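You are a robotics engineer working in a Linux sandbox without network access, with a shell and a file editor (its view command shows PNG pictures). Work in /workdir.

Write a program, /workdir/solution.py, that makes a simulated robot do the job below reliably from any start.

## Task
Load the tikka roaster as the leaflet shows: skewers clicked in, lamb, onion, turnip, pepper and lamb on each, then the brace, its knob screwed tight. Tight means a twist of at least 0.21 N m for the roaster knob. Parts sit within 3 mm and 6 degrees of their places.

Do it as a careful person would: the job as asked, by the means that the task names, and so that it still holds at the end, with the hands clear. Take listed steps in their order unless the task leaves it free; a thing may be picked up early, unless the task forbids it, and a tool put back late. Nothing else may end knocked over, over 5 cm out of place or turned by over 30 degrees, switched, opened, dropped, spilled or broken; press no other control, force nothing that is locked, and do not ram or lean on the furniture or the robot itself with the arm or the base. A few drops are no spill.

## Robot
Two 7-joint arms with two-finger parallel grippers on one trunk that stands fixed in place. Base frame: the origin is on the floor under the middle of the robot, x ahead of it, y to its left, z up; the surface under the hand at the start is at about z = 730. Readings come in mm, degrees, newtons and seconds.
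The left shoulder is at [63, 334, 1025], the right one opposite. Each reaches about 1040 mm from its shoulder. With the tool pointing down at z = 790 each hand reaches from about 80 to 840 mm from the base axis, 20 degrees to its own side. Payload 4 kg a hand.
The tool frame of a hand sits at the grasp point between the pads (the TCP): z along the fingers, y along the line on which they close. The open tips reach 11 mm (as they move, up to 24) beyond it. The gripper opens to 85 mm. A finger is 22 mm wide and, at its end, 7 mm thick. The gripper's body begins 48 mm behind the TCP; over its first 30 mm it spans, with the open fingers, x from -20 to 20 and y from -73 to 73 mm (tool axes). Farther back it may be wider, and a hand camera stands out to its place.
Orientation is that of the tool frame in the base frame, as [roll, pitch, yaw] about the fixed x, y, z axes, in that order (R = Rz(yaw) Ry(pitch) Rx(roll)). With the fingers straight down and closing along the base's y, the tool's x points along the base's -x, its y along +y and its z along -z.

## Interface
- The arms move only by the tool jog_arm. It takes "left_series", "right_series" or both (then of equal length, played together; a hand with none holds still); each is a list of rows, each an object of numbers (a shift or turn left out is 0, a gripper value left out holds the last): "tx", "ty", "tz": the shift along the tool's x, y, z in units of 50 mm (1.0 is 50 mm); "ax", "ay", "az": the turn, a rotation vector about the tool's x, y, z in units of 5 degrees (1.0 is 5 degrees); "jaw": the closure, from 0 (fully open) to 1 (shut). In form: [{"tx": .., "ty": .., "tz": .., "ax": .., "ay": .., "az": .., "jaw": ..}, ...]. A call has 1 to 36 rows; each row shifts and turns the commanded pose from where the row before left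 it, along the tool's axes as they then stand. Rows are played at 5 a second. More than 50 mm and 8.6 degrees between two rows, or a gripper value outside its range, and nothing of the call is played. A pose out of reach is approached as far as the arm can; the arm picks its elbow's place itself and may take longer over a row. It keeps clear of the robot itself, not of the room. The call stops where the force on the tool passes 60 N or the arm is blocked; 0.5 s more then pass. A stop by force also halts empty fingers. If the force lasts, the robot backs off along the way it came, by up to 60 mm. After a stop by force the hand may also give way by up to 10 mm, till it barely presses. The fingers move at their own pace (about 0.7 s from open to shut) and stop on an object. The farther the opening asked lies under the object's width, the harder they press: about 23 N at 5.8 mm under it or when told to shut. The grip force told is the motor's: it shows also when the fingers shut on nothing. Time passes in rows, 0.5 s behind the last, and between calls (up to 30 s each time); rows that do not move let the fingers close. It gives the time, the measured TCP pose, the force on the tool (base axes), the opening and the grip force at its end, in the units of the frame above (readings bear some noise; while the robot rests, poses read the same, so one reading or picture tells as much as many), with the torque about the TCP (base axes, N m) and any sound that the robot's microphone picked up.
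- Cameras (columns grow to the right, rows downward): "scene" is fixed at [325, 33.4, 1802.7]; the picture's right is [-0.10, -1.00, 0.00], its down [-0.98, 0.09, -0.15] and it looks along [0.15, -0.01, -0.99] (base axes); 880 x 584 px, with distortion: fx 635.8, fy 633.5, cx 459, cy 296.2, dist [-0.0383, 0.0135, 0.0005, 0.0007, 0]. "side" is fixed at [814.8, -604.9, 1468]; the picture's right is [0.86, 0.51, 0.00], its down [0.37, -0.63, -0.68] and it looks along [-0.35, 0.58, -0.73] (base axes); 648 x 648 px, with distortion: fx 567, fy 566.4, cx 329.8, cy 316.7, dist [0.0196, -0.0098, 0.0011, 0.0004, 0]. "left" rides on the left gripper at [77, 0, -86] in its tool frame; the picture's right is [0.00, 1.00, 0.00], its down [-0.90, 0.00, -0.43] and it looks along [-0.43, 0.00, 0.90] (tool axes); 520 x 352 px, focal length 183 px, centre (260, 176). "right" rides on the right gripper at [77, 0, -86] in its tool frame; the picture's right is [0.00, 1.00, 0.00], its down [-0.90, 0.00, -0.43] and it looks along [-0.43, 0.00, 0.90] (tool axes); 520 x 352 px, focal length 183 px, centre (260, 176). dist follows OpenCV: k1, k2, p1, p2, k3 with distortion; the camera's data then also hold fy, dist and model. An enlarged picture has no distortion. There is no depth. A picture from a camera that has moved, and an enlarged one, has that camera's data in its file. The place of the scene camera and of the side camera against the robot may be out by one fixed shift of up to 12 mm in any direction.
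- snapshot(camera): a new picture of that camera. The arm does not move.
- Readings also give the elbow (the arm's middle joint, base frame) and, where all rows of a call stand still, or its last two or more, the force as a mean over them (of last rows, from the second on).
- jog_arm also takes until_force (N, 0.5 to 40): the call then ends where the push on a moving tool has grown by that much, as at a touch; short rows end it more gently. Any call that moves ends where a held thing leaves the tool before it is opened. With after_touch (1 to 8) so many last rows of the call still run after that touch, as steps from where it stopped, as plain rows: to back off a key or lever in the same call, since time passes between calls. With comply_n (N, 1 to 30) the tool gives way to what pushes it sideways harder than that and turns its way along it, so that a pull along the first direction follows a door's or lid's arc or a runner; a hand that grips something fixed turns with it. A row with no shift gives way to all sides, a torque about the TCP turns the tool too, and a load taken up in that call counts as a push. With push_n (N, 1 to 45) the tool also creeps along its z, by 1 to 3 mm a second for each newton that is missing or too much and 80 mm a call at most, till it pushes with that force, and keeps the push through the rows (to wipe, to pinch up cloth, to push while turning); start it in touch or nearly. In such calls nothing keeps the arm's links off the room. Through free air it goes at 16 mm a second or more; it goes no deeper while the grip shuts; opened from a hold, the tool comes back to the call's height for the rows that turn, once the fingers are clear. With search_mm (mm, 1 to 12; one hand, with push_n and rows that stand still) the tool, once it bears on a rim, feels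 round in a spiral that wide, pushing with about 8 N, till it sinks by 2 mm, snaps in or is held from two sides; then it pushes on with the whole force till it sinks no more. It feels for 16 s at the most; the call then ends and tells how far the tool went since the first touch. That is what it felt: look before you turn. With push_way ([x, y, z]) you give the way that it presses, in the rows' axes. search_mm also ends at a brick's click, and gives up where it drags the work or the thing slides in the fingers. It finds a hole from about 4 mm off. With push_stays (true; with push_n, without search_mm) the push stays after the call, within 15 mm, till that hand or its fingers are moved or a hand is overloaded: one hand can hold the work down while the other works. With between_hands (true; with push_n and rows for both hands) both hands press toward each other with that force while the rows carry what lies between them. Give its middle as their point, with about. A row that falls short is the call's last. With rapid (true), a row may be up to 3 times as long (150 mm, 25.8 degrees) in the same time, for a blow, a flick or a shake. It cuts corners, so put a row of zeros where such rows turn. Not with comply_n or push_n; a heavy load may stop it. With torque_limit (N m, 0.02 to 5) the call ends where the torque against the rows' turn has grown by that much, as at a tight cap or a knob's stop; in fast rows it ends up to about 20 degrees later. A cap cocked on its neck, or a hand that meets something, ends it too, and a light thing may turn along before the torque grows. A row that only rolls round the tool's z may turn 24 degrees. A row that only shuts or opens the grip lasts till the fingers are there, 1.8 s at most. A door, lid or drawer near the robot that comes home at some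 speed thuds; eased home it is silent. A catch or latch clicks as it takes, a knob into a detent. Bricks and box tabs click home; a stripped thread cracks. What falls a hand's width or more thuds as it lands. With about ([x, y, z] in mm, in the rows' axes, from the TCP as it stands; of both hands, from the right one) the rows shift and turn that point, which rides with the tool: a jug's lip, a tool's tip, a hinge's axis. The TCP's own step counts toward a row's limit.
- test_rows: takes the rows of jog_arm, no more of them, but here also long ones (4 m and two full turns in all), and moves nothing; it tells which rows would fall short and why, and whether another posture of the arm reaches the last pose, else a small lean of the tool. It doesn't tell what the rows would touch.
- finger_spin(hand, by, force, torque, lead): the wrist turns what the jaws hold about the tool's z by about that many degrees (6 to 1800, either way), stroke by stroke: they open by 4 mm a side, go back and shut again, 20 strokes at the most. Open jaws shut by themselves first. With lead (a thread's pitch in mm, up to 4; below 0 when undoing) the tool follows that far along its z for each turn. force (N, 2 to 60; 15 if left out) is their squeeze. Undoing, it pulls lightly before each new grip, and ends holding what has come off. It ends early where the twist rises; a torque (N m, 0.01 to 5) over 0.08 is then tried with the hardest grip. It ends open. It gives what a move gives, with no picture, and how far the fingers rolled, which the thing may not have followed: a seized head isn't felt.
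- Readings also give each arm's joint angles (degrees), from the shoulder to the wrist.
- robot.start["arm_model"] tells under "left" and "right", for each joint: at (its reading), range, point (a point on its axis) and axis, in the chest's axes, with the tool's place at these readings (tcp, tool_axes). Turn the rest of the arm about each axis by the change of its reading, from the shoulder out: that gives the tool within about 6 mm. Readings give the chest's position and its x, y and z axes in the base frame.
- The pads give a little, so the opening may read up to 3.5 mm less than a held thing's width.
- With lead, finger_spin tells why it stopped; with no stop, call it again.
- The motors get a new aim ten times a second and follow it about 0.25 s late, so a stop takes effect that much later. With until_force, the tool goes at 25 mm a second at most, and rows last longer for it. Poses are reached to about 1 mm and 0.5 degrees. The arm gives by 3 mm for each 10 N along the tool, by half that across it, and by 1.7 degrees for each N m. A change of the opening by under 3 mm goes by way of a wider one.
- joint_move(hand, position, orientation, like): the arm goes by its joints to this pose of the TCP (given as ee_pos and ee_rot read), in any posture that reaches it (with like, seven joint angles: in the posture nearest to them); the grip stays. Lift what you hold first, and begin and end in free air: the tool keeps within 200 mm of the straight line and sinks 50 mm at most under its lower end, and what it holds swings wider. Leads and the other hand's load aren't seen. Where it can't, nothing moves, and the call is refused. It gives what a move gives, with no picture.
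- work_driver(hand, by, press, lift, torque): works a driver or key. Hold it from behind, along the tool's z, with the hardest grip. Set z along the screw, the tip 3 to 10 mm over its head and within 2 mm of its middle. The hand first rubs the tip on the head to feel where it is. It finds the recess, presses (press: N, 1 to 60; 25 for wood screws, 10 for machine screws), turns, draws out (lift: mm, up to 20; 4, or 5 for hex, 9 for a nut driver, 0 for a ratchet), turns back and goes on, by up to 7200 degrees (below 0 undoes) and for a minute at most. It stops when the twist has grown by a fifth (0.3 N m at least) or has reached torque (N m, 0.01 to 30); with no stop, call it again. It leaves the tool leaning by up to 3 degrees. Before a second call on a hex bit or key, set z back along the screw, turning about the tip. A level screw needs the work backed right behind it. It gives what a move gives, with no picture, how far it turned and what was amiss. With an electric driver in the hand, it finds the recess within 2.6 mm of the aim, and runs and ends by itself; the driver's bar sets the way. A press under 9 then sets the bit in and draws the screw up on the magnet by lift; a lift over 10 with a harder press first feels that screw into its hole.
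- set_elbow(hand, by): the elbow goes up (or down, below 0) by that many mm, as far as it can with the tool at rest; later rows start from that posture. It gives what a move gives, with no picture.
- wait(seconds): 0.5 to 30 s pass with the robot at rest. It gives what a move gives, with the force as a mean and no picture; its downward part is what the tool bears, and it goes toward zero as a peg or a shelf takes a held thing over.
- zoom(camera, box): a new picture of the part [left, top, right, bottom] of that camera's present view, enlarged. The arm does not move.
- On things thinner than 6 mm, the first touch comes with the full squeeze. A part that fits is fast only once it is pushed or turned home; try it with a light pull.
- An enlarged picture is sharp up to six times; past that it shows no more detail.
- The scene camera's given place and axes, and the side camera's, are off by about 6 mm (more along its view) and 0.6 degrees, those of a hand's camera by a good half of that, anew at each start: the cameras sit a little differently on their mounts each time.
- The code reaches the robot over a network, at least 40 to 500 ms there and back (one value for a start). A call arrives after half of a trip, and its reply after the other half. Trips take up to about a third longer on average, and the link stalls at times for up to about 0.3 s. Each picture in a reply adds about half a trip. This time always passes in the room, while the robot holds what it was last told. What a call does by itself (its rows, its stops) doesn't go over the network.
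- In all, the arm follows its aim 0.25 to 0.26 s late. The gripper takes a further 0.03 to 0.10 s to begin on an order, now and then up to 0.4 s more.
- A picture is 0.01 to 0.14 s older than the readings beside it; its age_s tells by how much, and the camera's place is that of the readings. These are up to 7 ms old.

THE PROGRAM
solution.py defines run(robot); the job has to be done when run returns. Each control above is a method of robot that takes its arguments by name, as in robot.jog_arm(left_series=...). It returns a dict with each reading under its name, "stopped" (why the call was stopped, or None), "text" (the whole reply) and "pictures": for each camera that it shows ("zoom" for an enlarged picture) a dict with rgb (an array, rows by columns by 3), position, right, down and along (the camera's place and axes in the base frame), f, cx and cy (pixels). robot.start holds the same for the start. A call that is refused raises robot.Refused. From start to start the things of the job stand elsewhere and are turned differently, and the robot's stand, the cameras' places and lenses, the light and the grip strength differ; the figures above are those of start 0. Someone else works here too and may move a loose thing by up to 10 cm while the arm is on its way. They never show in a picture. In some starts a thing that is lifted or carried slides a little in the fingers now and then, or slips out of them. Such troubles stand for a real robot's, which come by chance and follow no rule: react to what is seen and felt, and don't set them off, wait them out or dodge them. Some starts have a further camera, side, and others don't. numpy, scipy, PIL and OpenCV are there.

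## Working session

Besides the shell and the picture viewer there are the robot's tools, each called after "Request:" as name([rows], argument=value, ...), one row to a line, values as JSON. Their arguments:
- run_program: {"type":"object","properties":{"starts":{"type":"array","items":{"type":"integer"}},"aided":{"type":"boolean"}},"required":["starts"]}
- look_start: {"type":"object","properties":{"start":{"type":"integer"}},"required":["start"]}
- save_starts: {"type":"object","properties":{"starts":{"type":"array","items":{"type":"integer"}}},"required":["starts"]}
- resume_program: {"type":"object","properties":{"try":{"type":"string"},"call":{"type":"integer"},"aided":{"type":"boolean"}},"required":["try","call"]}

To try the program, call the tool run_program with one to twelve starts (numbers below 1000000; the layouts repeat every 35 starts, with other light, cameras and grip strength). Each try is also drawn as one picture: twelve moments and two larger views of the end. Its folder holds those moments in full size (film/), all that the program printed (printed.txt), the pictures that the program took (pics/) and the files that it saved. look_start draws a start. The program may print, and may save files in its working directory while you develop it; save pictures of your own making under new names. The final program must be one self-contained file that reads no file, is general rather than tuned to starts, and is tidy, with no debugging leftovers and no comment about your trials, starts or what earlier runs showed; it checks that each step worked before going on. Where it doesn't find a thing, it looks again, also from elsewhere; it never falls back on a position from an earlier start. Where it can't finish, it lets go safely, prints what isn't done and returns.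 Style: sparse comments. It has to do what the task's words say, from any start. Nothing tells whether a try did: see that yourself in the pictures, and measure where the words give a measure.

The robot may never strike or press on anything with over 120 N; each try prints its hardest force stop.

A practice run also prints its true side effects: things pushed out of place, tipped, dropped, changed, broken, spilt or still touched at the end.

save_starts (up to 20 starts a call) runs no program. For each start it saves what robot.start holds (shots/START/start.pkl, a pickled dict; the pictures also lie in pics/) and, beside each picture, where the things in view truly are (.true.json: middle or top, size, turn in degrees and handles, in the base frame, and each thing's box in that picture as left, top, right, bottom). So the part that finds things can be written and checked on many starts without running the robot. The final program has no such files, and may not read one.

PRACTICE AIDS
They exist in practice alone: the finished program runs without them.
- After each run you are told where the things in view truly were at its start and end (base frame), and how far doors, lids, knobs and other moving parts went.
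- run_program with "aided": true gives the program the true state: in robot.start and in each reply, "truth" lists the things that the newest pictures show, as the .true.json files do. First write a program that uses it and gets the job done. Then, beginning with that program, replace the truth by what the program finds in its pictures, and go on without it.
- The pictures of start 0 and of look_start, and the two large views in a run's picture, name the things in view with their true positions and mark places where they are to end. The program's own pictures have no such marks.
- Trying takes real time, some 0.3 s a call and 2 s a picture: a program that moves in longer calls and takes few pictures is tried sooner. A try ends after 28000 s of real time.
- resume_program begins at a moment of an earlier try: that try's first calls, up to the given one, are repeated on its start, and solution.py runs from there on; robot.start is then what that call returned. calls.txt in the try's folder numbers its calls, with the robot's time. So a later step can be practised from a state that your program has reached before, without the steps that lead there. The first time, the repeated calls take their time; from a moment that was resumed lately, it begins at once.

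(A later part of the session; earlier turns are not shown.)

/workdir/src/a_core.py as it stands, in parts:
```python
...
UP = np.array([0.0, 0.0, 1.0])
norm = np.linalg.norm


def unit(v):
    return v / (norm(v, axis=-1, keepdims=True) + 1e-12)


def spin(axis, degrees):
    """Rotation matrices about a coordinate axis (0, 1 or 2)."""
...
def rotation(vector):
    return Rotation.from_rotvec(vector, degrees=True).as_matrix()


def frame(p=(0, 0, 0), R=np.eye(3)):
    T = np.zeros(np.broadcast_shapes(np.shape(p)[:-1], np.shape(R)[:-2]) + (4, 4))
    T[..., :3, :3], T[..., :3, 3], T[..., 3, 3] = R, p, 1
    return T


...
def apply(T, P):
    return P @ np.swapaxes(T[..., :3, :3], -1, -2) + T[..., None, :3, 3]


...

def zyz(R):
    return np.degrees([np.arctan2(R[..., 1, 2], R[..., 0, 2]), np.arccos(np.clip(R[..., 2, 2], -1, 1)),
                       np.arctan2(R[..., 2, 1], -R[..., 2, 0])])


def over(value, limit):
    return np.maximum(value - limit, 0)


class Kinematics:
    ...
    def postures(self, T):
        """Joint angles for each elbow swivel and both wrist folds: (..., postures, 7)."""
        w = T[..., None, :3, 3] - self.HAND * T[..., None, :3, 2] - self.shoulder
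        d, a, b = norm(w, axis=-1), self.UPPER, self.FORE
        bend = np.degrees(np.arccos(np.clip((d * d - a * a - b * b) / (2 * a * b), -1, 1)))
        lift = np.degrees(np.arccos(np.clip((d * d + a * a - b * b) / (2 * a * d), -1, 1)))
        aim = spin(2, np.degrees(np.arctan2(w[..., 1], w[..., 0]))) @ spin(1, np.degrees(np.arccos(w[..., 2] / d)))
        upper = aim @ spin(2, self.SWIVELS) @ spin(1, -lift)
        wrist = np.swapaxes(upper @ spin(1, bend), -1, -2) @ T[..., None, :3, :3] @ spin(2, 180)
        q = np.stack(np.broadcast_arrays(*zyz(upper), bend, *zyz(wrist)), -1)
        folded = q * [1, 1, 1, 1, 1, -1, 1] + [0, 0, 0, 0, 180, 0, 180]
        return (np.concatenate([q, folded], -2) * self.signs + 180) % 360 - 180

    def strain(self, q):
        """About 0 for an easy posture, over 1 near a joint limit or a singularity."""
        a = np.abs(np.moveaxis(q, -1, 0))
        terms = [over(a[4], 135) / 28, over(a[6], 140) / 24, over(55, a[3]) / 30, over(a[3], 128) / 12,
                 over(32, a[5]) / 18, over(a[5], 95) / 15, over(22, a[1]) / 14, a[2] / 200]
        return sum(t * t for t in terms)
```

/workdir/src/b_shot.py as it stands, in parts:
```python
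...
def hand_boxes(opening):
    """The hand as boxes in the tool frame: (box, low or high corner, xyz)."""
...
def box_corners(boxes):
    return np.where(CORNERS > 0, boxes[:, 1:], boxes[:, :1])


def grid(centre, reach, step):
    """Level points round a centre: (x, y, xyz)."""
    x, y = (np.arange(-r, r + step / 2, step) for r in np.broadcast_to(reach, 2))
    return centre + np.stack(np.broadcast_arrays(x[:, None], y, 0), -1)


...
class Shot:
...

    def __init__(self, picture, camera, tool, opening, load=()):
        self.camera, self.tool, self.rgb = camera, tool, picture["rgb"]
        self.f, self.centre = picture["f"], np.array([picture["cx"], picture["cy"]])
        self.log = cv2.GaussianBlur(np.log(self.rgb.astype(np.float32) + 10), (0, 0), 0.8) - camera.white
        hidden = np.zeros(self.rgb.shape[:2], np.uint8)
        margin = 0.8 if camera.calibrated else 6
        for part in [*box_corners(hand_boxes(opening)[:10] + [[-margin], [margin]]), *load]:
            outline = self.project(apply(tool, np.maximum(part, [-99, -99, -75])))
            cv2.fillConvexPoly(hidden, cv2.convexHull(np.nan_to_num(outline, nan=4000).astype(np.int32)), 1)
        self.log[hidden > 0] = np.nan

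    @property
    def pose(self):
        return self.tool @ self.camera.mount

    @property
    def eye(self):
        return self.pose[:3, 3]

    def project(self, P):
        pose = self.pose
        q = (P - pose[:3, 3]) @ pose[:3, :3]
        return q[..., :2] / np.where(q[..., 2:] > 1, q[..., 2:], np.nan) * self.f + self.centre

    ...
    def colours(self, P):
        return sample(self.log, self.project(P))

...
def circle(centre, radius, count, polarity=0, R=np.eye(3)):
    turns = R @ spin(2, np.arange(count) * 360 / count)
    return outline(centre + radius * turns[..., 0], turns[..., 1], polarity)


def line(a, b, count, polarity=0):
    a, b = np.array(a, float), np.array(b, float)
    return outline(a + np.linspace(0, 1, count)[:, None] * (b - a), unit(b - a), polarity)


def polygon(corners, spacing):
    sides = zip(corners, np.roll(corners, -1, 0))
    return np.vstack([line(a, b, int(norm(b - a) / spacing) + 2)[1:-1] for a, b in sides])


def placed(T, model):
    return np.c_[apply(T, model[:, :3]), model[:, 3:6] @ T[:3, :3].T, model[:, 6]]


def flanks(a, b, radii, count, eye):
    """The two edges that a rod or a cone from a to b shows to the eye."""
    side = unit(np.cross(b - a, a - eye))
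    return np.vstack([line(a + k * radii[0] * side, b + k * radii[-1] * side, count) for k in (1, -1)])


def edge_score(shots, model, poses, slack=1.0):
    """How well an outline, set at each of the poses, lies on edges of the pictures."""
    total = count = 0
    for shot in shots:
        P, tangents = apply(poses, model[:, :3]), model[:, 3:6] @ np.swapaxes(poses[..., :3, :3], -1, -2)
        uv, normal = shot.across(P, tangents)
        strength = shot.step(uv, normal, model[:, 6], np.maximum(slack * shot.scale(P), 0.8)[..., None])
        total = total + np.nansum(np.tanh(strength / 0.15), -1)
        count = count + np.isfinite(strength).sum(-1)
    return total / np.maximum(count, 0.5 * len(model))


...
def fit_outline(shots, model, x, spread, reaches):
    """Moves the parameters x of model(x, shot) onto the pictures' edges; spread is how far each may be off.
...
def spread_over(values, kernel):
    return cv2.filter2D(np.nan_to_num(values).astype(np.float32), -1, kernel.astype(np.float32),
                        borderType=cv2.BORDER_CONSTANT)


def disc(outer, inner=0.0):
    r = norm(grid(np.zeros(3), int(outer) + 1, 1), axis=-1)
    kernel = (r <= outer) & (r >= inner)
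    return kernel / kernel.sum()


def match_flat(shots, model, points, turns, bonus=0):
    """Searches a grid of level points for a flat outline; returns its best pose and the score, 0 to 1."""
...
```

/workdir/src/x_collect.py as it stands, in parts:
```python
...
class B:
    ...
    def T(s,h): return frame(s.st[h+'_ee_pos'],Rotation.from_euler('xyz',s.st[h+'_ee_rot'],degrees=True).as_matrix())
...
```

```bash
cd /workdir; python - <<'E'
import re
a=open('src/a_core.py').read()
a=a.replace("over(32, a[5]) / 18, over(a[5], 95) / 15, over(22, a[1]) / 14, a[2] / 200]","over(20, a[3]) / 4, over(32, a[5]) / 18, over(a[5], 95) / 15, over(22, a[1]) / 14, a[2] / 200]")
a=a.replace("norm = np.linalg.norm\n","norm, inverse = np.linalg.norm, np.linalg.inv\n")
a=a.replace('''def unit(v):''','''class Setback(Exception):
    """A step went wrong and may be tried again."""


def unit(v):''')
a=a.replace('''def zyz(R):''','''def bearing(v):
    return np.degrees(np.arctan2(v[..., 1], v[..., 0]))


def lean(T):
    return np.degrees(np.arccos(np.clip(T[..., 2, 2], -1, 1)))


def zyz(R):''')
a=a.replace('''    return np.degrees([np.arctan2(R[..., 1, 2], R[..., 0, 2]), np.arccos(np.clip(R[..., 2, 2], -1, 1)),
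                       np.arctan2(R[..., 2, 1], -R[..., 2, 0])])''','''    return bearing(R[..., 2]), lean(R), 180 - bearing(R[..., 2, :])''')
a=a.replace("spin(2, np.degrees(np.arctan2(w[..., 1], w[..., 0])))","spin(2, bearing(w))")
open('src/a_core.py','w').write(a)

b=open('src/b_shot.py').read()
b=b.replace('''        hidden = np.zeros(self.rgb.shape[:2], np.uint8)
        margin = 0.8 if camera.calibrated else 6
        for part in [*box_corners(hand_boxes(opening)[:10] + [[-margin], [margin]]), *load]:
            outline = self.project(apply(tool, np.maximum(part, [-99, -99, -75])))
            cv2.fillConvexPoly(hidden, cv2.convexHull(np.nan_to_num(outline, nan=4000).astype(np.int32)), 1)
        self.log[hidden > 0] = np.nan
''','''        margin = 0.8 if camera.calibrated else 6
        fingers = box_corners(hand_boxes(opening)[:10] + [[-margin], [margin]])
        self.hide(apply(tool, np.maximum(fingers, [-99, -99, -75])))

    def hide(self, bodies):
        """Blanks out convex bodies, each given by its corners."""
        hidden = np.zeros(self.log.shape[:2], np.uint8)
        for body in bodies:
            corners = self.project(body)
            corners = corners[np.isfinite(corners[:, 0])]
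            if len(corners):
                cv2.fillConvexPoly(hidden, cv2.convexHull(corners.astype(np.int32)), 1)
        self.log[hidden > 0] = np.nan
''')
b=b.replace("def __init__(self, picture, camera, tool, opening, load=()):","def __init__(self, picture, camera, tool, opening):")
b=b.replace('''def edge_score(''','''def silhouette(model, thickness, eye):
    """A plate's outline as the eye sees it: the lower edge where its side faces the eye."""
    facing = np.cross(eye - model[:, :3], model[:, 3:6])[:, 2] > 0
    return model - np.outer(facing, [0, 0, thickness, 0, 0, 0, 0])


def edge_score(''')
open('src/b_shot.py','w').write(b)
E
cat > src/c_things.py <<'E'


TABLE, BOARD = 730.0, 739.0
COUNTER, COUNTER_REACH = np.array([590.0, 110.0, TABLE]), (380, 520)
THIRDS = spin(2, np.array([0, 120, 240]))
ALL_ROUND = spin(2, np.arange(0, 360, 15))
SOCKETS = THIRDS @ np.array([56.0, 0, 0])
RIM, BOSS, COLLAR, SHOULDER, STUD, ROD = 22.0, 19.2, 32.6, 152.0, 170.0, 133.5
LEAFLET = np.array([[0, 210, 0], [0, -210, 0], [0, -210, 297], [0, 210, 297]]) @ spin(1, 30).T
STAND = np.array([[25, 78, 0], [-25, 78, 0], [-25, -78, 0], [25, -78, 0]], float)


def coloured(name, log):
    red, yellow, light = log[..., 0] - log[..., 1], log[..., 1] - log[..., 2], log.mean(-1)
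    green = yellow - 1.2 * red
    return {"lamb": lambda: (red > 0.33) & (yellow > -0.15) & (np.abs(yellow - 0.8 * red + 0.38) > 0.085),
            "onion": lambda: (green < -0.1) & (yellow < np.minimum(0.16 - 0.45 * red, 0.04)) & (light > -1.1),
            "turnip": lambda: (green > 0.09) & (np.abs(red) < 0.115) & (light > -0.7),
            "pepper": lambda: red < -0.25,
            "wood": lambda: (np.abs(red - 0.2) < 0.1) & (green > 0.05) & (yellow > 0.22),
            "board": lambda: coloured("wood", log) | (red > 0.4) & (np.abs(yellow - 0.8 * red + 0.38) < 0.085),
            "black": lambda: (light < -0.65) & (np.abs(red) < 0.2) & (np.abs(yellow) < 0.2),
            "bare": lambda: (np.abs(green) < 0.08) & (np.abs(red) < 0.12) & (light > -0.65)}[name]()


def colour_share(name, shots, points, steepest=10.0):
    """For each point, the share of the pictures that show this colour there; NaN where none shows it."""
    views = np.array([shot.colours(points) for shot in shots])
    for view, shot in zip(views, shots):
        ray = shot.eye - points
        view[norm(ray[..., :2], axis=-1) > steepest * ray[..., 2]] = np.nan
    seen = np.isfinite(views[..., 0]).sum(0)
    return coloured(name, views).sum(0) / np.where(seen, seen, np.nan)


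def mean_over(share, kernel, least=0.4):
    return spread_over(share, kernel) / np.maximum(spread_over(np.isfinite(share), kernel), least)


def peaks(score, points, floor, apart):
    """The best places of a score over a grid of points, best first."""
    found, score = [], score.copy()
    while score.max() > floor and len(found) < 12:
        at = np.unravel_index(score.argmax(), score.shape)
        found.append((points[at], score[at]))
        score[norm(points - points[at], axis=-1) < apart] = floor
    return found


def balls(points, radius):
    points = np.reshape(points, (-1, 3))
    return np.c_[points, np.full(len(points), radius)]


def column(foot, top, radius, spacing=5):
    return balls(np.linspace(foot, top, int(norm(top - foot) / spacing) + 2), radius)


def placed_balls(T, body):
    return np.c_[apply(T, body[:, :3]), body[:, 3]]


def nudged(pose, x, pivot=np.zeros(3)):
    return pose @ frame(pivot + x[:3], rotation(x[3:])) @ frame(-pivot)


def find_wall(shots):
    points = grid(COUNTER + [0, 470, 0], (350, 200), 2)
    return match_flat(shots, line([-300, 0, 0], [300, 0, 0], 150), points, np.arange(-4, 4.1, 0.25))


def find_leaflet(shots):
    points = grid(COUNTER + [220, -60, 6], (130, 400), 2)
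    foot = match_flat(shots, line(*LEAFLET[:2], 100), points, np.arange(-6, 6.1, 0.5))[0]
    poses = foot @ frame(grid(np.zeros(3), (15, 200), 3).reshape(-1, 3))
    scores = edge_score(shots, polygon(LEAFLET, 12), poses, 2.5)
    return poses[scores.argmax()], scores.max()


def find_stand(shots, centre, reach):
    points = grid(centre + 18 * UP, reach, 2)
    wood = spread_over(colour_share("wood", shots, points), disc(16))
    return match_flat(shots, polygon(STAND, 3), points, np.arange(0, 180, 3), np.minimum(wood, 0.25) - 0.25)


class Part:
    """Something to be fitted; its pose's z points up once it is in place."""

    turns = ALL_ROUND
    handle = np.zeros(3)
    rise = slack = 0.0
    firm, depth, sunk = True, 8.0, -1.5

    def __init__(self, pose, doubt=0.0):
        self.pose, self.doubt = pose, doubt
        self.held = None
        self.bumps = np.zeros((0, 4))
        self.missed = []

    @property
    def at(self):
        return self.pose[:3, 3]

    @property
    def hulls(self):
        return box_corners(self.box[None])

    def floors(self):
        """Levels that the fingertips may come down to."""
        return [TABLE]

    def fit(self, shots, spread, reaches):
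        """Moves the pose onto the pictures' edges; returns it and the share of its outline that was seen."""
        def model(x, shot):
            pose = nudged(self.pose, x, self.handle)
            return placed(pose, self.outline(apply(inverse(pose), shot.eye[None])[0]))

        x, quality = fit_outline(shots, model, np.zeros(6), spread, reaches)
        return nudged(self.pose, x, self.handle), quality


class Skewer(Part):
    kind, width, openings, reach = "skewer", 4.8, {20: 0}, 90
    tilts = {12: 0.1, 20: 0, 30: 0.5, 65: 1.5}
    handle, depth = 112 * UP, 8.0
    box = np.array([[-10, -10, -26], [10, 10, ROD]])
    body = np.vstack([column(0 * UP, (ROD - 2.5) * UP, 2.5), balls(-7 * UP, 11)])
    rise = 13.0

    @property
    def hulls(self):
        return box_corners(np.array([[[-11, -11, -15], [11, 11, 1]], [[-3, -3, 0], [3, 3, ROD]]]))

    @staticmethod
    def rod(foot, top, eye):
        return np.vstack([flanks(foot, top - 13 * UP, [2.5], 12, eye),
                          flanks(top - 11 * UP, top - 2 * UP, [2.3, 1.0], 3, eye)])

    def outline(self, eye):
        return np.vstack([circle(-1 * UP, 10, 36), self.rod(8 * UP, ROD * UP, eye)])

    @classmethod
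    def search(cls, scene, shots, centre, reach):
        stand, score = find_stand(shots, centre, reach)
        if score < 0.5:
            return []
        scene.stand = stand
        holes = stand @ frame(np.outer([-50, 0, 50], [0, 1, 0]) + 13.7 * UP)
        wood = [np.mean(np.nan_to_num(colour_share("wood", shots, grid(hole[:3, 3], 5, 1)), nan=1)) for hole in holes]
        return [cls(hole) for hole, share in zip(holes, wood) if share < 0.5]

    def locate(self, shots):
        foot = self.fit(shots, [4, 4, 0.3, 0.01, 0.01, 0.01], [5, 3])[0]
        leans = grid(np.zeros(3), 5, 0.5).reshape(-1, 3)
        poses = frame(foot[:3, 3], rotation(leans) @ spin(2, bearing(foot[:3, 0])))
        scores = sum(edge_score([shot], self.rod(8 * UP, ROD * UP, apply(inverse(foot), shot.eye[None])[0]), poses)
                     for shot in shots)
        self.pose = poses[scores.argmax()]
        self.pose, quality = self.fit(shots, [2, 2, 0.3, 1, 1, 0.01], [2.5, 1.5, 1])
        return quality > 0.4

    def follow(self, shot):
        self.pose, quality = self.fit([shot], [0.7, 0.4, 1.5, 0.5, 2.5, 0.01], [5, 3, 1.5, 1])
        return quality > 0.3


class Brace(Part):
    kind, width, openings, reach = "brace", 11.8, {26: 0}, 72
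    turns, tilts = THIRDS @ spin(2, 180), {0: 0.15, 12: 0, 24: 0.3}
    handle, sunk = np.array([-31.0, 0, -2]), 2.0
    box = np.array([[-67, -67, -4], [67, 67, 0]])
    body = np.vstack([balls(circle(-11 * UP, 23, 16)[:, :3], 11), balls(-11 * UP, 11)]
                     + [column(-4 * UP, end - 4 * UP, 5) for end in 1.1 * SOCKETS])
    rise, slack = 18.0, 5.0

    @staticmethod
    def plan():
        hole = [1, 1, 1, -1, -1, -1, 1]
        arm = np.vstack([line([45, 6, 0], [17, 6, 0], 10), line([17, -6, 0], [45, -6, 0], 10),
                         circle(SOCKETS[0], 4, 10) * hole, np.delete(circle(SOCKETS[0], 11, 24), range(10, 15), 0),
                         circle(np.zeros(3), 16, 36)[3:10]])
        return np.vstack([circle(np.zeros(3), 4.5, 12) * hole] + [placed(frame(R=R), arm) for R in THIRDS])
E
echo
```

```text
(no output)
```

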